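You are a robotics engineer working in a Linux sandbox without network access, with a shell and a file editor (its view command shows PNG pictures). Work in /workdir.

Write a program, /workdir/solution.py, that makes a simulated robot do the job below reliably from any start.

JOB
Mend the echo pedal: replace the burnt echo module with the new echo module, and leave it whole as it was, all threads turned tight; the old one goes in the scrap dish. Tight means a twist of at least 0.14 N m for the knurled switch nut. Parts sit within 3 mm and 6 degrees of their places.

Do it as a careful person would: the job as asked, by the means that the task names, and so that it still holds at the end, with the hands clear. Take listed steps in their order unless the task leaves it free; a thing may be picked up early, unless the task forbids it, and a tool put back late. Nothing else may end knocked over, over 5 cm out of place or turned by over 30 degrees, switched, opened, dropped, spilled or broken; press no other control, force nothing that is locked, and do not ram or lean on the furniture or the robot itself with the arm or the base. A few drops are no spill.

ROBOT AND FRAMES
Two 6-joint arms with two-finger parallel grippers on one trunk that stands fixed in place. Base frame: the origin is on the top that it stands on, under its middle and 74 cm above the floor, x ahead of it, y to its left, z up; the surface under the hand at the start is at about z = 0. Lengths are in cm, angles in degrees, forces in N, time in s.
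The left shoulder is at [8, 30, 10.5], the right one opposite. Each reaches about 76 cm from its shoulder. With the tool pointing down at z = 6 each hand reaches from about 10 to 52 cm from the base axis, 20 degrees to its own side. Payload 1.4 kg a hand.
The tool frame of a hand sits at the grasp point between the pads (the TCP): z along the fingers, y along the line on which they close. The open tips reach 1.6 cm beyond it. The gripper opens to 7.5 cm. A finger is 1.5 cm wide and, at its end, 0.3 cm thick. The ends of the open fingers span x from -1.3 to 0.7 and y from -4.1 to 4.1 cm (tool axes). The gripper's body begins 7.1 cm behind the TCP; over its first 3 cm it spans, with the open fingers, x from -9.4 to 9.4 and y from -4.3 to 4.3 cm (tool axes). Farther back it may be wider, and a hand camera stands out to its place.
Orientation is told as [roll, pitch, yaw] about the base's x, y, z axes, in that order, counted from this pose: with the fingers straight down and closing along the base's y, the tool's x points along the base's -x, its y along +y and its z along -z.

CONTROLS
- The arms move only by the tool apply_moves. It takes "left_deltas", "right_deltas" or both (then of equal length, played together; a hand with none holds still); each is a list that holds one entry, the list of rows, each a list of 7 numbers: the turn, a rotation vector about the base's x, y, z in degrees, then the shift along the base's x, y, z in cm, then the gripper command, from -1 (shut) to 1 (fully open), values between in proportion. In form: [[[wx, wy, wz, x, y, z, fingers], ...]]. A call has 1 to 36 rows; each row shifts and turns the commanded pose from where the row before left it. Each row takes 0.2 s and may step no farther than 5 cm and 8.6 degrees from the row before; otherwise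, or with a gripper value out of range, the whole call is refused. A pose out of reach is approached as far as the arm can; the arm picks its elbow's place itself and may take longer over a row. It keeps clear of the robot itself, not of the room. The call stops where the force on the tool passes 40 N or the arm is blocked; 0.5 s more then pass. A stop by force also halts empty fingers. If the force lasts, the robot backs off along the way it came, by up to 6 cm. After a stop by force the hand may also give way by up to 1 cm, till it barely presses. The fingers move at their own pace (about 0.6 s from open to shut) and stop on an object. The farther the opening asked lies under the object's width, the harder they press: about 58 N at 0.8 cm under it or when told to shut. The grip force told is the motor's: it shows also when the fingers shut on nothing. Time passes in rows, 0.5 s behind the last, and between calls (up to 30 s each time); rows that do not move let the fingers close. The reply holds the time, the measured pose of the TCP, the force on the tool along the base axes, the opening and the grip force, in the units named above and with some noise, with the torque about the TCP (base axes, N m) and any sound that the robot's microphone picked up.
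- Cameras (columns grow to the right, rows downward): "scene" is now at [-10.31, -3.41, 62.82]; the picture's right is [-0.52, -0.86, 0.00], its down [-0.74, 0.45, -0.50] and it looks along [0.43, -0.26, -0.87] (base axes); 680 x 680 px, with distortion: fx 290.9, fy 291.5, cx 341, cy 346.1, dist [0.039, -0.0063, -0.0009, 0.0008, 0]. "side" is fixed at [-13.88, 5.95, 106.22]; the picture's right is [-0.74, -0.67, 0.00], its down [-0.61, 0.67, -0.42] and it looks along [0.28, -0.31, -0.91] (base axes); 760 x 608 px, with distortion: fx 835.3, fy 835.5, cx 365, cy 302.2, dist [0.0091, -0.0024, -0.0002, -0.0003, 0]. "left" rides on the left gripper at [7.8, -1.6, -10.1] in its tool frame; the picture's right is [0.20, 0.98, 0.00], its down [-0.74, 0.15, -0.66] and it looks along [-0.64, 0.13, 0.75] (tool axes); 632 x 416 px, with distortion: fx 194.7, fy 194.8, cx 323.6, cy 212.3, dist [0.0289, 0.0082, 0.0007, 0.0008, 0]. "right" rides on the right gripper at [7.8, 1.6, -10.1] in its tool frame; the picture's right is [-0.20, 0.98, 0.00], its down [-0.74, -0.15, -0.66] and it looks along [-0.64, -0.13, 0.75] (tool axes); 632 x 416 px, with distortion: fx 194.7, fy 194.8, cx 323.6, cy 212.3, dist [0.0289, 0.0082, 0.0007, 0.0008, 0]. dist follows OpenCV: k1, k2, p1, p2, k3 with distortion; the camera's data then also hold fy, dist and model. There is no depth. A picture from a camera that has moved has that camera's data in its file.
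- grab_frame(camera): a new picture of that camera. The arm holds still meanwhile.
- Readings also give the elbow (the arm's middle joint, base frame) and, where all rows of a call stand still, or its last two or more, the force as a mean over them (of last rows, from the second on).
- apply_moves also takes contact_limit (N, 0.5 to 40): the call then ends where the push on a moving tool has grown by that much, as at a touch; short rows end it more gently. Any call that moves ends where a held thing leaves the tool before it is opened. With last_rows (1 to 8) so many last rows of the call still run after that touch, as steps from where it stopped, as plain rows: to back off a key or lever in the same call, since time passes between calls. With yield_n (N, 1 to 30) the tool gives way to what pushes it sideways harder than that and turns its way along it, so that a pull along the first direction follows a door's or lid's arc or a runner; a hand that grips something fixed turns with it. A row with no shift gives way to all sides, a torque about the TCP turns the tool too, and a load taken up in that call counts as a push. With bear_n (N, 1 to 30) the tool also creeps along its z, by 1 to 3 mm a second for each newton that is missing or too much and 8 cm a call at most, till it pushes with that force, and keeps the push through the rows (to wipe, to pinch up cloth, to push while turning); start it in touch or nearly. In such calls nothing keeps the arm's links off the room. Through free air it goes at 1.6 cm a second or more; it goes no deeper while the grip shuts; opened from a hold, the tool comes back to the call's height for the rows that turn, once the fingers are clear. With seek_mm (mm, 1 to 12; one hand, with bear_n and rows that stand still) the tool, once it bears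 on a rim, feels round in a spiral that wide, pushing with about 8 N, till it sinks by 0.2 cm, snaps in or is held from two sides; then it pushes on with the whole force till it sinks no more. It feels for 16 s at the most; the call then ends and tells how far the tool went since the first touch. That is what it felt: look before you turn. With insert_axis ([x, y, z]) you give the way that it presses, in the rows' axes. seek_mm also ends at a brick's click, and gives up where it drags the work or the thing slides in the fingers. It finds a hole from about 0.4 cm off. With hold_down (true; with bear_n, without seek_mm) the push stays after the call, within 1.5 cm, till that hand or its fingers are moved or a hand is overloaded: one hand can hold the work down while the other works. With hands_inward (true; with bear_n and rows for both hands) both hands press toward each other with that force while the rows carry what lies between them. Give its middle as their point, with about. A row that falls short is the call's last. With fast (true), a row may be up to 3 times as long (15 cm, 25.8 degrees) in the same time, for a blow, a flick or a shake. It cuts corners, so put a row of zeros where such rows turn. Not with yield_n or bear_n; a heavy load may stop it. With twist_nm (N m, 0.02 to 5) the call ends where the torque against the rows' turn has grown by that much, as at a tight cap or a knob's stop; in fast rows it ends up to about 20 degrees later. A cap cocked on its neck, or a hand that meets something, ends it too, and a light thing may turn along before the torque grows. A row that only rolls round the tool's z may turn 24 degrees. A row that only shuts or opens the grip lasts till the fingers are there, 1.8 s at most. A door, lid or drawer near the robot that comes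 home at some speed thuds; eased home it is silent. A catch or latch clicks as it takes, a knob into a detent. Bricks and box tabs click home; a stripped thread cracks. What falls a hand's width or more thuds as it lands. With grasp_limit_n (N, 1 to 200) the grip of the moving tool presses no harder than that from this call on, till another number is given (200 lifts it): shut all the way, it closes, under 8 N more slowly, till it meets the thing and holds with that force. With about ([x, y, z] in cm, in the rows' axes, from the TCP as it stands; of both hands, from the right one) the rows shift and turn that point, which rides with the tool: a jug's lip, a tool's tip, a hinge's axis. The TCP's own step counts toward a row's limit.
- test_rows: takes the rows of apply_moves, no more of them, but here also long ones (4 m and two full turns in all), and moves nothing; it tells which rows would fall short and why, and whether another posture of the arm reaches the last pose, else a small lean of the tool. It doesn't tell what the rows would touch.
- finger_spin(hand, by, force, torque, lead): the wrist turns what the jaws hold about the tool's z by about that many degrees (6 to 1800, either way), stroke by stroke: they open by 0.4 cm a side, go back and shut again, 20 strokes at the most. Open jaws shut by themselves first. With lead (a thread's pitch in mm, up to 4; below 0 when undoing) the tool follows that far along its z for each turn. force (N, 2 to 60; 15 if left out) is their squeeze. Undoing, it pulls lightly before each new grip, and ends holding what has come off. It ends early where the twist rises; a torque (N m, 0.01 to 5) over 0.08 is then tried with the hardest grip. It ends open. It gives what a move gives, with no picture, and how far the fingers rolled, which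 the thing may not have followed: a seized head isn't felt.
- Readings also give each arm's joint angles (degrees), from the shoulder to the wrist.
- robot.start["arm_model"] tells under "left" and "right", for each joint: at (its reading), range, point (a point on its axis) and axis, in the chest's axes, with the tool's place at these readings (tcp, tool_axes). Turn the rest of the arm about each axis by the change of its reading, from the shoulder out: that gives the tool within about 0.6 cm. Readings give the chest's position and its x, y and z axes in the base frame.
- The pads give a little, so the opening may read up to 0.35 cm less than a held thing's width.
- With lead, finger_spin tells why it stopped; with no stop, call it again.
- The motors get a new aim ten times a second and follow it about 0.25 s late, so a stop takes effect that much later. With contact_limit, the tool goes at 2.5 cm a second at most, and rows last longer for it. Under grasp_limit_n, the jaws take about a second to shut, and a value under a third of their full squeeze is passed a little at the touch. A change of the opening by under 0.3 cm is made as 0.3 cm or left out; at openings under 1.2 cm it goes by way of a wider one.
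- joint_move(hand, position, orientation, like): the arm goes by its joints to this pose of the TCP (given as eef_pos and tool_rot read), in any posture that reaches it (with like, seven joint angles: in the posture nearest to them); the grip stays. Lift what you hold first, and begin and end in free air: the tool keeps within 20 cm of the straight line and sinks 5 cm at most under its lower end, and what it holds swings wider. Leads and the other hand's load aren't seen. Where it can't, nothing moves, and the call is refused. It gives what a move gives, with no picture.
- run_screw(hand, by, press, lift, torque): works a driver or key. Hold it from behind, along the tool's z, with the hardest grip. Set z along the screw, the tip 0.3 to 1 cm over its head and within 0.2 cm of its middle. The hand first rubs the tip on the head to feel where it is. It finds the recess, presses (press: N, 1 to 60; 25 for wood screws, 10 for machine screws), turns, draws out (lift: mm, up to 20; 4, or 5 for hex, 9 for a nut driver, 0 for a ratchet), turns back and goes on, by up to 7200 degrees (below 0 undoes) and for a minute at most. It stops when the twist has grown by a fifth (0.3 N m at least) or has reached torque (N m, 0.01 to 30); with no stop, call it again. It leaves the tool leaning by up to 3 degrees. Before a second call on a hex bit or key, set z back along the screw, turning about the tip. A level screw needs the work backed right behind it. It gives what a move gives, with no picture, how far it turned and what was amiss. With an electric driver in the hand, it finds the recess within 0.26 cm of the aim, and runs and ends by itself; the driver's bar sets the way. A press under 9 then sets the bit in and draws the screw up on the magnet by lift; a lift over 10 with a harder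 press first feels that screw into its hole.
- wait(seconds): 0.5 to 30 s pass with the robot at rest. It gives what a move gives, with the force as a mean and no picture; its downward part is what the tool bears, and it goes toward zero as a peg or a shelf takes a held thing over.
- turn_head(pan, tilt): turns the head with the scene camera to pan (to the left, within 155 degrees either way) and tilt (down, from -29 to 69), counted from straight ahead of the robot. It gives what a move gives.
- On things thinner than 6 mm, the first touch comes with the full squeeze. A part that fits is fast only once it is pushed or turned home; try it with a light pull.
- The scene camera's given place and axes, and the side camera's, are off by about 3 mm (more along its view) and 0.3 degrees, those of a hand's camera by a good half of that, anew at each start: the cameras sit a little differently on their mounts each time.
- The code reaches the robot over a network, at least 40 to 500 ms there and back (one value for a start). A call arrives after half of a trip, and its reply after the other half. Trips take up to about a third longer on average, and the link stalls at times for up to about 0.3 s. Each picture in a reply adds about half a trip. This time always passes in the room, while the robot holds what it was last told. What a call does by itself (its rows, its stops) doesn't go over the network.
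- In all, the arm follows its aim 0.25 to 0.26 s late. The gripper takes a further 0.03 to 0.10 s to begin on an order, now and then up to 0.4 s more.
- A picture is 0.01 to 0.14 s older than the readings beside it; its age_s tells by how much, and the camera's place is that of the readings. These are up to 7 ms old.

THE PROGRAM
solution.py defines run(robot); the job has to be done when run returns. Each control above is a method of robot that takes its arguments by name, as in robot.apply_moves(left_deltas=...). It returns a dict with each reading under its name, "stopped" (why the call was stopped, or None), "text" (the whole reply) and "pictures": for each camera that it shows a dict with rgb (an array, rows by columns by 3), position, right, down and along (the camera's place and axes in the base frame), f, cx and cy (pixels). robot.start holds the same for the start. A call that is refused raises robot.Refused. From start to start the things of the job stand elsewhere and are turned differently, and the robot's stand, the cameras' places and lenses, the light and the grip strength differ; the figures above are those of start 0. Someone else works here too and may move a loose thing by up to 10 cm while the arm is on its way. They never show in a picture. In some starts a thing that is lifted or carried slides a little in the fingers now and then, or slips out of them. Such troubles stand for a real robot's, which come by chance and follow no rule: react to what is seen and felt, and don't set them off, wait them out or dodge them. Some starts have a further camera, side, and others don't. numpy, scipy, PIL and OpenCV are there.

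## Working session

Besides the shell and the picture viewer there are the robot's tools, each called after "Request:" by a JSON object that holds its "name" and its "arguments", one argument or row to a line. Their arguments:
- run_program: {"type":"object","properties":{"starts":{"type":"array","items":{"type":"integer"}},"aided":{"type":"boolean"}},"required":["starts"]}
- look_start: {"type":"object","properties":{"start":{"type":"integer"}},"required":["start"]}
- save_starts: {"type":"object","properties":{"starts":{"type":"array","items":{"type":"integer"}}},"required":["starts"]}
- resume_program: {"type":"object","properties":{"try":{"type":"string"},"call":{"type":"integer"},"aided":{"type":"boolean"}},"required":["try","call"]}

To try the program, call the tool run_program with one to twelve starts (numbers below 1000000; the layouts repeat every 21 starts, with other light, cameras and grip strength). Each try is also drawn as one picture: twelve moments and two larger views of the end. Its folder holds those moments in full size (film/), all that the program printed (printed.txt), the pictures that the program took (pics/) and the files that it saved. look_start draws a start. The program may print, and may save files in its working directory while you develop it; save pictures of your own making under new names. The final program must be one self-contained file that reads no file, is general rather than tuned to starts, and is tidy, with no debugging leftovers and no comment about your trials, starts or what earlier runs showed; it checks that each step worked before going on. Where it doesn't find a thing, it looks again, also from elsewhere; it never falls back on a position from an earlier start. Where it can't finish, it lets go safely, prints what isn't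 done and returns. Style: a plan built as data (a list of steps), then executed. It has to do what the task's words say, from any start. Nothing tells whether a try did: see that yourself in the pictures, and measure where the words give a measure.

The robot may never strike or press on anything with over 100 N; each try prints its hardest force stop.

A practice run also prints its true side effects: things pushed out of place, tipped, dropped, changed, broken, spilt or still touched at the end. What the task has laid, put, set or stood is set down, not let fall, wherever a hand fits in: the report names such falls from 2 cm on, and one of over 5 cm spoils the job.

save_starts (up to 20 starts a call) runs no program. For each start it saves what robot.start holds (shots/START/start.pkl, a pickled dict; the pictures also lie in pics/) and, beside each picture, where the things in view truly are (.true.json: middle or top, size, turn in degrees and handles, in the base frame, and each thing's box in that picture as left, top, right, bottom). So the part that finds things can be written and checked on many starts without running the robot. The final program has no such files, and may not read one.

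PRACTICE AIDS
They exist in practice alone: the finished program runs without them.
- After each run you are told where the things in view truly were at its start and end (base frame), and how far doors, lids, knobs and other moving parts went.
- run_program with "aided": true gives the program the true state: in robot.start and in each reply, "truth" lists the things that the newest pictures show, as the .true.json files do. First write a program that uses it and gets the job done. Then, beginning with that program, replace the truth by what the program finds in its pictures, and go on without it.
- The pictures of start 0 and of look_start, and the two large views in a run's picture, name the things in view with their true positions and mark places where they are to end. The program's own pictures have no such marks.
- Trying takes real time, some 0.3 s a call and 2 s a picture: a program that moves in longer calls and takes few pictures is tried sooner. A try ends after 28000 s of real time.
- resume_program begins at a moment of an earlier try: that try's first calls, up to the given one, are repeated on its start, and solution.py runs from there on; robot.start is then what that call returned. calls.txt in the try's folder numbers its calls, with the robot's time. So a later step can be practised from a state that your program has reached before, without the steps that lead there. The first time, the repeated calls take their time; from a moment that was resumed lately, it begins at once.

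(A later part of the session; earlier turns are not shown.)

```bash
cd /workdir; cat src/f_bench.py
```

```text
from e_rig import *

# ---------------------------------------------------------------- the bench: looking, finding and free room

CELL, GRID_CORNER = 0.25, np.array([1.0, -62.0])
GRID = stack(*np.meshgrid(np.arange(180), np.arange(496), indexing="ij")) * CELL + GRID_CORNER
CLUTTER_HEIGHTS = ((0.0, 5.0), (3.0, 10.0))
LOOSE_SPREAD = spread_of(0.5, 0.5, 0.02, 0.3, 0.3, 8.0)
GRIP_SPREAD = spread_of(0.1, 0.03, 0.03, 0.5, 1.0, 1.0)
LEEWAYS = dict(pedal=((0.02, 0.02, 0.1), (0.3, 0.3, 2.0), (1.5, 1.5, 8.0)),
               loose=((0.02, 0.02, 0, 0, 0, 0.5), (1.0, 1.0, 0, 0, 0, 10.0)),
               held=((0.03, 0.03, 0.02, 0.3, 0.3, 0.3), (0.25, 0.25, 0.25, 5.0, 5.0, 3.0)))
FAIR_MATCH, GOOD_MATCH = 0.48, 0.74
SEAT_SPREAD = spread_of(0.04, 0.04, 0.3, 0.3, 0.3, 0.3)
LIFT_SPREAD = spread_of(0.6, 0.6, 0.15, 1.0, 0.7, 2.5)
JOSTLE_SPREAD = spread_of(0.25, 0.25, 1.5)
FIXED_CAMERA_SPREAD = spread_of(1.0, 1.0, 0.5, 0.5, 0.5, 6.0)


def cells(points):
    index = np.round((points[..., :2] - GRID_CORNER) / CELL).astype(int)
    return tuple(np.moveaxis(np.clip(index, 0, np.array(GRID.shape[:2]) - 1), -1, 0))


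def distances(mask):
    """For each cell, the distance (cm) to the nearest one of the mask."""
    return np.minimum(cv2.distanceTransform((~mask).astype(np.uint8), cv2.DIST_L2, 5), 400) * CELL


class Sight:
    """A picture, with the arms as they stood in it."""

    def __init__(self, rig, name, picture=None):
        self.view = View(picture or rig.call("grab_frame", camera=name)["pictures"][name])
        self.hand = next((hand for hand in rig.hands if hand.side == name), None)
        others = [hand for hand in rig.hands if hand is not self.hand]
        self.arms = Balls(np.vstack([hand.link.beads(hand.tool, hand.width) for hand in others]))
        if self.hand:
            self.hand.arrive(self.view.told @ inv(self.hand.told_mount))
            self.hand.fit_mount(self.view)
            self.fingers = [(solid, inv(self.hand.mount), 0.12) for solid in gripper(self.hand.width)]

    @property
    def camera(self):
        return self.hand.tool @ self.hand.mount if self.hand else self.view.told


class Bench:
    def __init__(self, rig):
        self.rig, self.belief, self.parts = rig, rig.belief, make_parts()
        self.pedal, self.leaflet = Pedal(self.parts), Leaflet()
        self.spares, self.scrap = Dish("spares dish", (-0.37, 0.55, 0.22)), Dish("scrap dish", (0.37, 0.29, 0.2))
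        self.dishes = [self.spares, self.scrap]
        self.fixtures = blocks_of([Prism(circle(5.5), 0, 4), Prism(circle(3.6), 0, 14)])
        for hand in rig.hands:
            foot = hand.link.base[:2]
            self.fixtures += blocks_of([Prism(circle(4.2, foot), 0, 8), Prism(rounded(7.4, 20.5, at=foot), 0, 1.5)])
        self.attended, self.charted = None, []
        self.chart()

    # what stands where

    def frame_of(self, thing):
        if thing is self.pedal:
            return None if thing.frame is None else flat(*np.insert(self.belief.mean[PEDAL], 2, 0))
        if thing.hand:
            return thing.hand.tool @ thing.frame
        if thing.seated and self.pedal.frame is not None:
            return raised(self.frame_of(self.pedal) @ thing.seat, thing.lift)
        return None if thing.seated else thing.frame

    def obstacles(self, without=()):
        """The frame and the blocks of each thing that stands on the table."""
        things = [self.leaflet, self.pedal, *self.dishes] + [part for part in self.parts.values() if not part.hand]
        known = [(self.frame_of(thing), thing.blocks) for thing in things if thing not in without]
        return [(np.eye(4), self.fixtures)] + [entry for entry in known if entry[0] is not None]

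    def room(self, beads, without=()):
        """Each sphere's distance, up to 4 cm, from the table and all that is on it."""
        points, radii = beads[..., :3].reshape(-1, 3), beads[..., 3].ravel()
        over = [np.hypot(aside[cells(points)], np.maximum(points[:, 2] - top, 0)) for aside, top in self.clutter]
        room = np.minimum(np.min([points[:, 2], *over], 0) - radii, 4.0)
        for frame, blocks in self.obstacles(without):
            local, corners = carry(inv(frame), points), np.vstack([block.corners for block in blocks])
            outside = np.maximum(corners.min(0) - local, local - corners.max(0)).max(1)
            near = np.flatnonzero(outside - radii < room)
            for block in blocks if len(near) else ():
                room[near] = np.minimum(room[near], block.distance(local[near]) - radii[near])
        return room.reshape(beads.shape[:-1])

    def floors(self, thing):
        """The heights at which a thing may have come to lie: on the table, or a small one on the cover."""
        cover = self.parts["cover"]
        if thing.size[0] > cover.size[1] or cover.hand or self.frame_of(cover) is None:
            return [0.0]
        return [0.0, self.frame_of(cover)[2, 3] + cover.size[2]]

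    def support(self, thing, frame):
        """The height of what a thing stands on that seems to be at a frame."""
        floor = min(self.floors(thing), key=lambda floor: abs(floor - frame[2, 3]))
        in_dish = isinstance(thing, Part) and any(dish.holds(frame) for dish in self.dishes)
        return floor or DISH_FLOOR * in_dish

    # looking

    def blockers(self, sight, thing=None, grow=0.0):
        """What may hide a thing in a sight."""
        back, own = inv(sight.camera), [thing]
        own += [part for part in self.parts.values() if part.seated and thing is self.pedal]
        found = [(sight.arms, back, 0.3 + grow)]
        found += [(block, back @ frame, grow) for frame, blocks in self.obstacles(own) for block in blocks]
        for held in [part for part in self.parts.values() if part.hand and part is not thing]:
            found += [(block, back @ self.frame_of(held), 0.1) for block in held.blocks]
        return found + (sight.fingers if sight.hand else [])

    def survey_map(self, sight, height, thing=None, grow=0.0):
        """The table's cells as a sight shows them at a height: tints against the wood's, and which are seen."""
        points = carry(inv(sight.camera), stack(*np.moveaxis(GRID, -1, 0), height))
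        pixels = sight.view.project(points)
        coarse = points[::2, ::2]
        seen = unhidden(coarse.reshape(-1, 3), self.blockers(sight, thing, grow)).reshape(coarse.shape[:2])
        seen = seen.repeat(2, 0).repeat(2, 1) & sight.view.inside(pixels) & (points[..., 2] > 0.4 * norm(points, -1))
        tints = sight.view.tints(pixels)[..., :2]
        wood = seen & (norm(tints - WOOD, -1) < 0.25) & (GRID[..., 0] < 30)
        return tints - (np.median(tints[wood], 0) if wood.sum() > 200 else WOOD), seen

    def chart(self, *sights):
        """Maps what these and the earlier sights of a fixed camera show of bare table and of other people's things,
        which are taken to be higher away from their edges."""
        self.wood, known = np.zeros((2,) + GRID.shape[:2], bool)
        self.charted += sights
        for sight in self.charted:
            tints, seen = self.survey_map(sight, 0.0, grow=0.8)
            self.wood |= seen & (norm(cv2.GaussianBlur(tints, (0, 0), 1.0), -1) < 0.13)
            known |= seen
        clutter = cv2.morphologyEx((known & ~self.wood).astype(np.uint8), cv2.MORPH_OPEN, np.ones((7, 7), np.uint8))
        inside = distances((clutter == 0) | (GRID[..., 0] < 12))
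        self.clutter = [(distances(inside > depth), top) for depth, top in CLUTTER_HEIGHTS]

    def likenesses(self, sight, thing, floor):
        """Fits of a thing's edges wherever a sight shows a patch of its colour and size at a height."""
        tints, seen = self.survey_map(sight, floor + 0.8 * thing.size[2], thing)
        mask = seen & (norm(tints - thing.tint[:2], -1) < thing.tint[2])
        if floor:
            on_cover = carry(inv(self.frame_of(self.parts["cover"])), stack(*np.moveaxis(GRID, -1, 0), 0))
            mask &= np.all(np.abs(on_cover[..., :2]) < self.parts["cover"].size[:2] / 2 + 1.5, -1)
        patches = cv2.morphologyEx(mask.astype(np.uint8), cv2.MORPH_CLOSE, np.ones((3, 3), np.uint8))
        count, labels = cv2.connectedComponents(patches)
        shares = np.bincount(labels.ravel(), minlength=count)[1:] * CELL ** 2 / thing.size[:2].prod()
        back, blockers, fits = inv(sight.camera), self.blockers(sight, thing), []
        spread = FIXED_CAMERA_SPREAD + (spread_of(0, 0, 0.5, 2, 2, 0) if sight.hand else 0)
        for label in [k + 1 for k in np.argsort(np.abs(np.log(shares)))[:4] if 0.3 < shares[k] < 3.5]:
            (x, y), (length, width), yaw = cv2.minAreaRect(GRID[labels == label].astype(np.float32))
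            yaws = yaw + 90 * (width > length) + np.arange(0, 360, 90 if np.ptp(thing.size[:2]) < 3 else 180)
            yaws = [yaw for yaw in yaws if thing.heading is None or abs(wrap(yaw - thing.heading)) <= 90]
            for yaw in yaws[:1] if thing.round else yaws:
                frame = back @ flat(x, y, self.support(thing, flat(x, y, floor)), yaw)
                fits.append(search(sight.view, thing.shape, frame, 0.7 + 0.12 * thing.size[0],
                                   0 if thing.round else 20, spread, blockers, 2))
        top = stack(*np.meshgrid(*[np.linspace(-0.4, 0.4, 7)] * 2), 0).reshape(-1, 3) * thing.size
        return [fit for fit in fits if fit.match > 0.65 and self.in_view(fit, thing) > 0.55
                and mask[cells(carry(sight.camera @ fit.frame, top))].mean() > 0.3
                and not self.taken(sight.camera @ fit.frame, thing)]

    def spot(self, sight, thing):
        """Looks all over a sight for a thing. A dish near a part is placed by the same sight."""
        fits = [fit for floor in self.floors(thing) for fit in self.likenesses(sight, thing, floor)]
        log("spot", thing.name, [(f.match, f.seen, (sight.camera @ f.frame)[:3, 3]) for f in fits])  # dev
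        if fits:
            frame = sight.camera @ max(fits, key=lambda fit: fit.match * fit.seen).frame
            for dish in self.dishes:
                if isinstance(thing, Part) and dish.holds(frame, -3.0):
                    self.spot(sight, dish)
            self.put(thing, frame)

    def spot_on_seat(self, sight, part):
        """Tells whether a near sight shows a lost part on its seat."""
        pedal = self.frame_of(self.pedal)
        if sight.hand and pedal is not None and norm(gap(pedal @ part.seat, sight.camera)[:3]) < 22:
            self.reseat(part, True)
            if not (self.see(sight, self.pedal) and self.gauge(sight, part, GOOD_MATCH - 0.1)):
                self.reseat(part, False)
        return part.seated

    def taken(self, frame, thing):
        """Tells whether another thing of about its size is known to stand where a thing seems to be."""
        others = [self.frame_of(other) for other in [self.pedal, *self.parts.values()]
                  if other is not thing and not other.hand and 0.4 < other.size[0] / thing.size[0] < 2.5]
        return any(other is not None and norm(other[:2, 3] - frame[:2, 3]) < 1.6 for other in others)

    def spot_leaflet(self, sight):
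        """Looks for the leaflet along the far side of the table, or round the place where it stood."""
        back, blockers, stood = inv(sight.camera), self.blockers(sight, self.leaflet), self.leaflet.frame
        starts = [flat(42, y, 0, -90) for y in range(-40, 41, 10)]
        if stood is not None:
            starts = [stood @ flat(x, y) for x in (-7, 0, 7) for y in (-5, 0, 5)]
        fit = max((search(sight.view, self.leaflet.shape, back @ start, (6, 8), 20, FIXED_CAMERA_SPREAD, blockers)
                   for start in starts), key=lambda fit: fit.match * np.sqrt(fit.seen))
        log("leaflet", fit.match, fit.seen, self.in_view(fit, self.leaflet), (sight.camera @ fit.frame)[:3, 3])  # dev
        sure = fit.match > 0.8 and self.in_view(fit, self.leaflet) > 0.5
        if sure or (stood is None and fit.match > 0.55):
            self.put(self.leaflet, sight.camera @ fit.frame)

    @staticmethod
    def in_view(fit, thing):
        return fit.seen / max(visible_edges(thing.shape, fit.frame)[2].sum(), 1)

    def put(self, thing, frame):
        thing.frame, thing.heading = flat(*frame[:2, 3], self.support(thing, frame), yaw_of(frame)), yaw_of(frame)
        if thing is self.pedal:
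            self.belief.mean[PEDAL] = *frame[:2, 3], yaw_of(frame)
            self.belief.recast(PEDAL, 0, spread_of(0.6, 0.6, 2.0))

    def slopes_of(self, thing):
        """How a thing's frame steps, in its own axes, with each entry of the belief."""
        frame, slopes = self.frame_of(thing), np.zeros((6, STATES))
        if thing is self.pedal or thing.seated:
            slopes[:2, PEDAL] = np.c_[frame[:2, :2].T, [0, 0 if thing is self.pedal else np.radians(thing.seat[0, 3])]]
            slopes[5, PEDAL] = 0, 0, 1
            return slopes
        slopes[:, PART] = np.eye(6)
        return slopes + thing.hand.slopes(frame) if thing.hand else slopes

    def attend(self, part, spread):
        """Makes a loose part the one whose place the belief holds."""
        self.attended = part
        self.belief.recast(PART, 0, spread)

    def see(self, sight, thing):
        """Seeks the pedal or the attended part in a hand's picture, ever farther from where it is expected, and
        learns from that where it and the hands are; tells whether it was found."""
        frame, slots = self.frame_of(thing), PEDAL if thing is self.pedal else PART
        slopes = self.slopes_of(thing) - sight.hand.slopes(frame)
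        expected, blockers, best, merit = inv(sight.camera) @ frame, self.blockers(sight, thing), None, FAIR_MATCH
        for level, sigmas in enumerate(LEEWAYS["pedal" if thing is self.pedal else "held" if thing.hand else "loose"]):
            cov = self.belief.cov.copy()
            cov[slots, slots] += spread_of(*np.minimum(sigmas, 0.5 if thing.round and thing.hand else 99))
            spread = slopes @ cov @ slopes.T + FLOOR_SPREAD
            fit = locate(sight.view, thing.shape, expected, spread, blockers, not thing.round)
            step = own_gap(fit.frame, expected)
            surprise = step @ np.linalg.solve(spread, step)
            log("measure", sight.hand.side, thing.name, fit.match, int(fit.seen), surprise, step, np.sqrt(np.diag(spread)))  # dev
            trace(sight, thing, fit, blockers)  # dev
            if fit.match - 0.07 * level > merit and fit.seen > 5 * thing.size[0] and surprise < 45:
                best, merit = (cov, spread, step, fit.information / 3), fit.match - 0.07 * level
            if merit > GOOD_MATCH:
                break
        if best:
            self.belief.cov = best[0]
            self.belief.learn(slopes, *best[1:])
            if self.attended:
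                self.attended.frame = self.attended.frame @ nudge(np.eye(4), self.belief.mean[PART])
            self.belief.mean[PART] = 0
            if thing.pointed:
                thing.frame = thing.frame @ flat(yaw=self.askew(sight, thing))
        return bool(best)

    def askew(self, sight, part):
        """By how much a part's pointer is turned from where it is thought to point."""
        frame = inv(sight.camera) @ self.frame_of(part)
        return pointer_yaw(sight.view, frame, 0.1 if part.hand else 0.0) if part.pointed else 0.0

    def gauge(self, sight, part, least_match=FAIR_MATCH):
        """Measures how high a part stands on its seat; tells whether it is there."""
        seat = inv(sight.camera) @ self.frame_of(self.pedal) @ part.seat
        fit = max((fit_edges(sight.view, part.shape, seat @ flat(z=lift), SEAT_SPREAD, self.blockers(sight, part),
                             (3, 2, 2)) for lift in np.arange(0, part.entry, 0.25)), key=lambda fit: fit.match)
        log("gauge", part.name, fit.match, fit.seen, own_gap(fit.frame, seat), "was", part.lift)  # dev
        trace(sight, part, fit, self.blockers(sight, part))  # dev
        if fit.match > least_match:
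            self.reseat(part, True, max(own_gap(fit.frame, seat)[2], 0.0))
        return fit.match > least_match

    def stays_down(self, sight, part, rise):
        """Tells whether the pedal has stayed on the table, rather than risen or tipped with a lifted part."""
        frame, x = inv(sight.camera) @ self.frame_of(self.pedal), part.seat[0, 3]
        heel = -8.0 if x > -1 else 8.0
        tipped = flat(heel) @ pose(rotation=turn((0, np.degrees(rise / (heel - x)), 0))) @ flat(-heel)
        blockers = self.blockers(sight, self.pedal)
        fit = max((locate(sight.view, self.pedal.shape, frame @ way, LIFT_SPREAD, blockers, True)
                   for way in (np.eye(4), tipped, flat(z=rise))), key=lambda fit: fit.match)
        log("pedal lift", rise, fit.match, carry(inv(frame) @ fit.frame, (x, 0, 0)))  # dev
        return carry(inv(frame) @ fit.frame, (x, 0, 0))[2] < rise / 2 if fit.match > FAIR_MATCH else rise > 1.5

    # changes

    def jostle(self):
        """Notes that a push or pull may have shifted the pedal."""
        self.belief.cov[PEDAL, PEDAL] += JOSTLE_SPREAD

    def attach(self, part, hand, grasp):
        """Notes that the fingers have shut on a part, which centres it and lays it along the pads."""
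        frame = self.frame_of(part)
        axes = np.kron(np.eye(2), turn((0, 0, yaw_of(grasp) - 180)))
        kept = axes @ np.diag([1, 0, 1, 0, 1, len(part.spans) > 4]) @ axes.T
        self.belief.recast(PART, kept @ (self.slopes_of(part) - hand.slopes(frame)), axes @ GRIP_SPREAD @ axes.T)
        part.frame = inv(grasp) @ nudge(np.eye(4), kept @ own_gap(inv(hand.tool) @ frame, inv(grasp)))
        part.hand, hand.part, self.attended = hand, part, part
        self.reseat(part, False)

    def detach(self, part, seated=False):
        frame = self.frame_of(part)
        self.put(part, frame)
        part.hand.part, part.hand, self.attended = None, None, None
        self.reseat(part, seated, max(frame[2, 3] - part.seat[2, 3], 0.0))

    def lose(self, thing):
        """Notes that a thing's place is no longer known."""
        if self.frame_of(thing) is not None:
            thing.heading = yaw_of(self.frame_of(thing))
        if thing.hand:
            self.detach(thing)
        elif thing.seated:
            self.reseat(thing, False)
        thing.frame, self.attended = None, None if thing is self.attended else self.attended

    def doubt(self, part):
        """Lets a loose part be sought anew."""
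        if not part.seated:
            self.lose(part)

    def reseat(self, part, seated, lift=0.0):
        part.seated, part.lift, part.fitted = seated, lift, part.fitted and seated
        self.pedal.assemble()
```

```bash
cd /workdir; cat src/e_rig.py; cat src/d_things.py
```

```text
from d_things import *

# ---------------------------------------------------------------- the robot and what is known of its errors

PLAY = 0.3
PEDAL, PART, STATES = slice(26, 29), slice(29, 35), 35
FLOOR_SPREAD = spread_of(0.02, 0.02, 0.02, 0.12, 0.12, 0.12)


class Belief:
    """A Kalman estimate: for each arm six steady joint errors, six from play and the tool's length,
    then the pedal's x, y and yaw, then a step of the part that is being handled, in its own axes."""

    def __init__(self):
        self.mean = np.zeros(STATES)
        self.cov = spread_of(*([1.8] * 6 + [PLAY] * 6 + [0.25]) * 2, *[1.0] * 9)
        self.mean[[12, 25]] = -0.25

    def drift(self, slots, travel):
        """Joints that travel lose their play's state, and their steady errors wander a little."""
        keep = np.ones(STATES)
        keep[slots[6:12]] = np.exp(-travel / 6)
        self.mean *= keep
        self.cov *= np.outer(keep, keep)
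        self.cov[slots[:12], slots[:12]] += np.r_[0.0008 * travel, PLAY ** 2 * (1 - keep[slots[6:12]] ** 2)]

    def recast(self, slots, slopes, spread):
        """Lets the errors of some entries follow from all by slopes, with a spread of their own on top."""
        change = np.eye(STATES)
        change[slots] = slopes
        self.cov = change @ self.cov @ change.T
        self.cov[slots, slots] += spread

    def learn(self, slopes, spread, step, information):
        cross = self.cov @ slopes.T
        self.mean += cross @ np.linalg.solve(spread, step)
        self.cov -= cross @ information @ np.linalg.solve(np.eye(6) + spread @ information, cross.T)
        self.cov = (self.cov + self.cov.T) / 2


class Hand:
    """read: the tool's pose by the motors; sent: where they aim; command: the same without the lead that sag and
    friction take up; tool: where it is thought to be; snags: poses at which the present step has gone wrong."""

    def __init__(self, rig, side, first_slot, start):
        self.rig, self.side, self.slots = rig, side, np.arange(first_slot, first_slot + 13)
        chest = pose(start["chest position"], np.array(start["chest axes"], float).T)
        self.link = Linkage(start["arm_model"][side], chest)
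        self.read, self.part, self.duty, self.snags = None, None, None, []
        self.note(start)
        self.command, self.sent, self.opening = self.read, pose(self.read[:3, 3], DOWN), self.width
        self.told_mount = inv(self.read) @ View(start["pictures"][side]).told
        self.mount, self.mounts = self.told_mount, []

    def note(self, reply):
        angles = Rotation.from_euler("xyz", reply[self.side + "_tool_rot"], degrees=True)
        self.arrive(pose(reply[self.side + "_eef_pos"], angles.as_matrix() @ DOWN))
        self.width = reply[self.side + "_width"]
        self.force = np.array(reply.get(self.side + "_mean force", reply[self.side + "_force"]))
        self.moment = np.array(reply[self.side + "_moment"])

    def arrive(self, read):
        if self.read is not None:
            self.rig.belief.drift(self.slots, np.maximum(np.abs(self.link.angles_to(read, self.read)) - 0.1, 0))
        self.read = read

    def true(self, read):
        errors = self.rig.belief.mean[self.slots]
        return self.link.bend(read, errors[:6] + errors[6:12]) @ pose((0, 0, errors[12]))

    def aim(self, tool):
        errors = self.rig.belief.mean[self.slots]
        return self.link.bend(tool @ pose((0, 0, -errors[12])), -errors[:6] - errors[6:12])

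    @property
    def tool(self):
        return self.true(self.read)

    def slopes(self, frame):
        """How a frame that rides on the tool steps, in its own axes, with each entry of the belief."""
        tool, out = self.tool, np.zeros((6, STATES))
        jacobian = self.link.jacobian(tool)
        steps = np.column_stack([jacobian, jacobian, np.r_[tool[:3, 2], 0, 0, 0]])
        steps[:3] += np.cross(np.radians(steps[3:].T), frame[:3, 3] - tool[:3, 3]).T
        out[:, self.slots] = np.kron(np.eye(2), frame[:3, :3].T) @ steps
        return out

    def beads(self, tools=None, width=None):
        """The arm and what it holds as spheres."""
        tools = self.tool if tools is None else tools
        beads = self.link.beads(tools, self.width if width is None else width)
        return np.concatenate([beads, placed(tools @ self.part.frame, self.part.beads)], -2) if self.part else beads

    def fit_mount(self, view):
        """Finds the camera's place on the hand from the outline of the empty, open fingers."""
        if self.part is None and self.opening > 2.4 and self.width > self.opening - 0.2 and len(self.mounts) < 7:
            fit = fit_edges(view, finger_lines(self.width), inv(self.mount), spread_of(0.3, 0.3, 0.3, 0.1, 0.1, 0.1),
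                            reaches=(8, 6, 4, 3, 2, 2), expected=inv(self.told_mount))
            log("mount", self.side, fit.match, gap(inv(fit.frame), self.told_mount))  # dev
            if fit.match > 0.75:
                self.mounts.append(gap(inv(fit.frame), self.told_mount))
                self.mount = nudge(self.told_mount, np.median(self.mounts, 0))

    def follow(self, aims, **limits):
        """Leads the command through poses, mostly one row each; tells if "twist" or "reach" ended that early."""
        lead, rows, sent = self.link.angles_to(self.sent, self.command), [], [self.sent]
        for aim in self.link.bend(np.array(aims), lead):
            step = gap(aim, sent[-1])
            count = 1 + int(max(norm(step[:3]) / 4.5, norm(step[3:]) / 8.4))
            rows += [[*map(float, step[[3, 4, 5, 0, 1, 2]] / count), float(min(self.opening / 3.75 - 1, 1))]] * count
            sent += list(nudge(sent[-1], np.outer(np.arange(1, count + 1) / count, step)))
        for first in range(0, len(rows), 36):
            reply = self.rig.call("apply_moves", **{self.side + "_deltas": [rows[first:first + 36]]}, **limits)
            if reply["stopped"] and limits and "torque" in reply["stopped"]:
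                return "twist"
            if reply["stopped"]:
                raise Trouble(f"the {self.side} hand was {reply['stopped']}")
            short = re.search(r"out of reach.*?row (\d+).*?short by ([\d.]+) cm and ([\d.]+)", reply["text"])
            last = min(first + (int(short[1]) if short else 36), len(rows))
            back = gap(sent[last - 1], sent[last])
            lack = float(short[2]) + float(short[3]) / 3 if short else 0.0
            self.sent = nudge(sent[last], back * min(lack / (norm(back[:3]) + norm(back[3:]) / 3 + 0.01), 1))
            self.command = self.link.bend(self.sent, -lead)
            if short:
                return "reach"
        return None

    def expect_at(self, goal, tolerance):
        self.command, left = self.read, gap(goal, self.tool)
        if tolerance > 2 and norm(left[:3]) > 1.5: log("leftover", self.side, tolerance, left)  # dev
        if norm(left[:3]) > tolerance or norm(left[3:]) > 5 + 4 * tolerance:
            raise NoWay(f"the {self.side} hand did not get to its goal")

    def glide(self, goals, pace=2.5):
        """Moves through free air along straight lines to true poses, at pace cm a row. On a long way it halts
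        once before the end, to allow for the arm's sag there."""
        corners = np.array([self.link.coordinates(tool) for tool in [self.true(self.command), *goals]])
        points = []
        for a, b in zip(corners, corners[1:]):
            count = int(np.ceil(max(norm(b[:3] - a[:3]) / pace, (norm(b[3:5] - a[3:5]) + abs(b[5] - a[5])) / 7.5)))
            points += list(np.linspace(a, b, count + 1)[1:])
        if norm(corners[-1, :3] - corners[0, :3]) > 20:
            self.follow(self.aim(tool_at(points[:-4])))
            self.expect_at(tool_at(points[-5]), 5.0)
            points = points[-4:]
        if points:
            self.follow(self.aim(tool_at(points)))
        self.expect_at(goals[-1], 3.0)

    def settle(self, goal, tolerance=0.05, rounds=4):
        """Works off what is left between the tool and a goal in free air."""
        for _ in range(rounds):
            step = gap(self.aim(goal), self.read)
            if norm(step[:3]) < tolerance and norm(step[3:]) < 14 * tolerance + 0.2:
                break
            self.shift(0.85 * step, int(max(norm(step[:3]) / 1.0, norm(step[3:]) / 5)) + 1)
            self.command = self.read
        log("settled", self.side, gap(goal, self.tool), "lag", self.link.angles_to(self.sent, self.read))  # dev
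        self.expect_at(goal, 1.0)

    def shift(self, step, rows=1):
        """Steps the command on, wherever the tool is; for moves in touch with something."""
        step = np.r_[step, np.zeros(6 - len(step))]
        self.follow(nudge(self.command, np.outer(np.arange(1, rows + 1) / rows, step)))

    def ease(self):
        """Brings the command back to the tool, so that it no longer presses."""
        for slack in (0.4, 0.7, 0.7):
            lead = gap(self.read, self.command)
            if norm(lead[:3]) > slack or norm(lead[3:]) > 5:
                log("ease", self.side, lead)  # dev
                angles = self.link.angles_to(self.command, self.read)
                shares = np.linspace(1, 0, int(max(norm(lead[:3]) / 1.0, norm(lead[3:]) / 3)) + 2)[1:]
                self.follow([self.link.bend(self.read, share * angles) for share in shares])
        self.command = self.read

    def press(self, force):
        """Leads the command on so that the tool, which is in touch, pushes down with a force."""
        self.follow([self.link.lead_for(self.read, f) for f in [*np.arange(3, force, 2.5), force, force, force]])
        if self.force[2] < force / 2:
            raise Trouble(f"the {self.side} hand does not press as it should")

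    def touch_down(self, depth):
        """Goes down by about depth until something bears the tool; tells whether anything did."""
        self.shift((0, 0, -depth - 0.3), 2 + int(depth / 0.2))
        for _ in range(8):
            log("touch", self.side, gap(self.read, self.command), self.force)  # dev
            if self.read[2, 3] - self.command[2, 3] > 0.4:
                return True
            self.shift((0, 0, -0.3), 2)
        return False

    def rise(self, height):
        self.ease()
        self.shift((0, 0, height), 1 + int(height / 0.6))
        self.command = self.read

    def grip(self, opening):
        self.opening = opening
        self.follow([self.command])


class Rig:
    def __init__(self, robot):
        self.robot, self.belief = robot, Belief()
        self.hands = [Hand(self, side, 13 * k, robot.start) for k, side in enumerate(("left", "right"))]
        self.heard = ""

    def other(self, hand):
        return self.hands[hand is self.hands[0]]

    def call(self, control, **arguments):
        try:
            reply = getattr(self.robot, control)(**arguments)
        except self.robot.Refused as refusal:
            raise Trouble(f"{control} was refused: {refusal}") from refusal
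        if "left_eef_pos" in reply:
            for hand in self.hands:
                hand.note(reply)
                if reply["stopped"]:
                    hand.command = hand.sent = hand.read
        self.heard += "".join(line for line in reply["text"].splitlines() if line.startswith("heard"))
        return reply
from c_vis import *

# ---------------------------------------------------------------- the things of the job

KNOB_X, SOCKET_X, SWITCH_X = (-6.21, -3.01, 0.2), 3.1, 6.3
BOARD_Z, COVER_Z, DISH_FLOOR = 1.2, 3.7, 0.4
WOOD = np.array([0.16, -0.36])


def posts():
    """The shafts and the switch's neck, which stand out of the cover."""
    return ([Prism(circle(0.29, (x, 0)), 3.54, 4.71, (0.4, 0, 0.2)) for x in KNOB_X]
            + [Prism(circle(0.57, (SWITCH_X, 0)), 3.46, 4.48, (0.2, 0, 0.3)),
               Prism(circle(0.44, (SWITCH_X, 0)), 4.48, 5.28, (0.4, 0, 0.3))])


def board():
    """The base plate with its circuit board."""
    pieces = [Prism(rounded(15.8, 5.55), 0, 0.72, (0.4, 0, 0), 0.25),
              Prism(rounded(15.04, 4.81), 0.72, BOARD_Z, (0.7, 0, 0), 0.25),
              Prism(rounded(1.72, 1.72, at=(SWITCH_X, 0)), BOARD_Z, 3.46, (0.7, 1, 1)),
              Prism(rounded(2.68, 3.85, at=(SOCKET_X, 0)), BOARD_Z, 1.74, (0.4, 0.7, 0))]
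    for x in KNOB_X:
        pieces += [Prism(circle(0.77, (x, 0)), BOARD_Z, 3.54, (1, 0, 0)),
                   Prism(circle(0.31, (x + 1.21, 1.65)), BOARD_Z, 2.21, (0.3, 0, 0.5))]
        pieces += [Mark([(x + side, -2.1, 1.43), (x + side, -1.3, 1.43)]) for side in (-0.71, 0.71)]
    return pieces


def cover_shape(x, z):
    holes = [loop(circle(0.385, (x + at, 0)), z + 3.1, 0.5) for at in KNOB_X]
    holes.append(loop(circle(0.653, (x + SWITCH_X, 0)), z + 3.1, 0.5))
    return [Prism(rounded(16, 5.81, 0.45, (x, 0)), z, z + 3.1, (1, 0 if z else 0.7, 0.7), 0.25)] + holes


def knob_shape(x, z):
    return [Prism(circle(0.84, (x, 0)), z, z + 1.5)]


def pointer_yaw(view, frame, caution=0.0):
    """By how much a knob's dark pointer is turned from the y axis of its frame (camera axes); 0 if unclear."""
    def pixels(yaws, x, y):
        return view.project(carry(frame @ flat(yaw=yaws), stack(x, y, 1.59)))

    yaws = np.arange(-180.0, 180.0, 2)
    left, band, right = (view.tints(pixels(yaws, x, np.linspace(0.24, 0.62, 9)))[..., 2] for x in (-0.18, 0, 0.18))
    dark = np.median(np.minimum(left, right) - band, 1)
    yaw = yaws[np.argmax(dark)]
    x, y = np.mgrid[-0.36:0.36:19j, 0.08:0.72:14j]
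    x, y = x[np.hypot(x, y) < 0.74], y[np.hypot(x, y) < 0.74]
    shading = np.linalg.qr(stack(1, x, y, x * x, x * y, y * y))[0]
    swings, shifts = np.mgrid[-16:16:129j, -0.15:0.15:61j].reshape(2, -1, 1)
    for _ in range(2):
        middle, ahead, aside = pixels(yaw, (0, 0, 0.1), (0.4, 0.5, 0.4))
        blur = np.hypot(0.09 / dot(aside - middle, unit(ahead - middle)[::-1] * [1, -1]), 0.035)
        bars = np.exp(-0.5 * ((x - shifts + np.radians(swings) * y) / blur) ** 2)
        light = (sample(pixels([yaw], x, y), view.image)[0] ** 2).mean(-1)
        match = -unit(bars - bars @ shading @ shading.T) @ unit(light - light @ shading @ shading.T)
        best = np.argmax(match - 2 * shifts[:, 0] ** 2)
        yaw += swings[best, 0]
    log("pointer", dark.max(), wrap(yaw), 0, match[best])  # dev
    return float(wrap(yaw)) if min(dark.max() - 0.15, match[best] - 0.8) > caution else 0.0


def nut_shape(x, z):
    return [Prism(circle(1.04, (x, 0)), z, z + 0.9, (0.6, 0.3, 0.3)), loop(circle(0.62, (x, 0)), z + 0.9, 0.6)]


def module_shape(x, z):
    return [Prism(rounded(2.2, 3.4, at=(x, 0)), z, z + 1.8, (1, 0.3, 0.7))]


def dish_shape(x, z):
    return [Prism(rounded(11, 9, at=(x, 0)), z, z + 1.4, (1, 0.7, 1), 0.3)]


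def leaflet_shape(x, z):
    corners = [(-21, -9.65, 0), (21, -9.65, 0), (21, 5.5, 26.5), (-21, 5.5, 26.5), (-21, -9.65, 0)]
    return [Mark(np.array(corners) + [x, 0, z], pitch=0.5)]


def blocks_of(shape):
    return [piece.block() for piece in shape if isinstance(piece, Prism)]


class Thing:
    """Something on the table. Its frame has its origin under its middle; tint is its colour against the
    table's, with the leeway for it; it looks the same after a turn by period; heading is its yaw, roughly."""

    def __init__(self, name, build, size, tint=None, period=180):
        self.name, self.shape, self.size = name, build(0, 0), np.array(size, float)
        self.tint, self.period, self.round = tint, period, size[0] == size[1]
        self.blocks = blocks_of(self.shape)
        self.frame, self.heading, self.seated, self.hand, self.pointed = None, None, False, None, False


class Dish(Thing):
    def __init__(self, name, tint):
        super().__init__(name, dish_shape, (11, 9, 1.4), tint)
        self.heading = 0.0
        walls = [rounded(11, 0.4, at=(0, 4.3 * side)) for side in (1, -1)]
        walls += [rounded(0.4, 9, at=(5.3 * side, 0)) for side in (1, -1)]
        self.blocks = blocks_of([Prism(wall, 0, 1.4) for wall in walls] + [Prism(rounded(11, 9), 0, DISH_FLOOR)])

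    def holds(self, frame, margin=0.0):
        if frame is None or self.frame is None:
            return False
        return bool(np.all(np.abs(carry(inv(self.frame), frame[:3, 3])[:2]) < self.size[:2] / 2 - margin))


class Leaflet(Thing):
    def __init__(self):
        super().__init__("leaflet", leaflet_shape, (42, 19.3, 26.5))
        self.blocks = [Block(pose((0, -0.9, 12.25), turn((-29.8, 0, 0))), (21.0, 2.0, 15.3))]


class Part(Thing):
    """A part of the pedal. It is seated, held (its frame is then in the tool's axes) or lies loose.
    seat: its x and z in the pedal; clear: the lift that takes it off its seat; pinch: the height of the
    fingertips over its foot; spans: its widths for the evenly spaced turns of the hand that take it."""

    def __init__(self, name, build, size, tint, period, seat, clear, pinch, spans):
        super().__init__(name, build, size, tint, period)
        self.build, self.seat = build, flat(seat[0], 0, seat[1])
        self.clear, self.entry, self.pinch, self.spans = clear, min(clear, 1.85), pinch, np.array(spans)
        self.wide, self.pointed = size[0] > 4, build is knob_shape
        self.seated, self.lift, self.fitted = True, 0.0, False
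        x, y = (np.linspace(-1, 1, 1 + int(np.ceil(s / 1.6))) * (s / 2 - 0.4) for s in self.size[:2])
        self.beads = stack(*np.meshgrid(x, y, [0.4, self.size[2] - 0.4]), 0.4).reshape(-1, 4)


class Pedal(Thing):
    """The base with the parts that are seated on it."""

    def __init__(self, parts):
        super().__init__("pedal", cover_shape, (16, 5.8, COVER_Z), period=360)
        self.parts, self.posts, self.board = parts, posts(), board()
        self.assemble()

    def assemble(self):
        shut = self.parts["cover"].seated
        self.tint = self.parts["cover"].tint if shut else (-0.65, 0.08, 0.42)
        self.shape = self.posts + (self.board[:1] if shut else self.board)
        self.blocks = blocks_of(self.shape)
        self.shape = self.posts if shut else self.shape
        for part in self.parts.values():
            if part.seated and not (shut and part.seat[2, 3] == BOARD_Z):
                self.shape = self.shape + part.build(part.seat[0, 3], part.seat[2, 3] + part.lift)


def make_parts():
    parts = [Part(f"knob {k + 1}", knob_shape, (1.7, 1.7, 1.55), (-0.15, 0.19, 0.13), 360, (x, 3.8), 0.95, 0.3,
                  [1.7] * 360) for k, x in enumerate(KNOB_X)]
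    parts.append(Part("nut", nut_shape, (2.15, 2.15, 0.9), (-0.15, 0.28, 0.2), 0, (SWITCH_X, COVER_Z), 1.6, 0.22,
                      [2.15] * 360))
    parts.append(Part("cover", cover_shape, (16, 5.8, 3.1), (-0.73, 0.35, 0.38), 360, (0, 0.6), 4.7, 1.3,
                      [5.8] * 2))
    for name, tint in (("burnt module", (0.0, 0.2, 0.2)), ("new module", (0.35, -0.15, 0.3))):
        parts.append(Part(name, module_shape, (2.2, 3.4, 1.8), tint, 180, (SOCKET_X, BOARD_Z), 0.6, 1.02,
                          [3.4, 2.2] * 2))
    parts[-1].seated = False
    return {part.name: part for part in parts}
```

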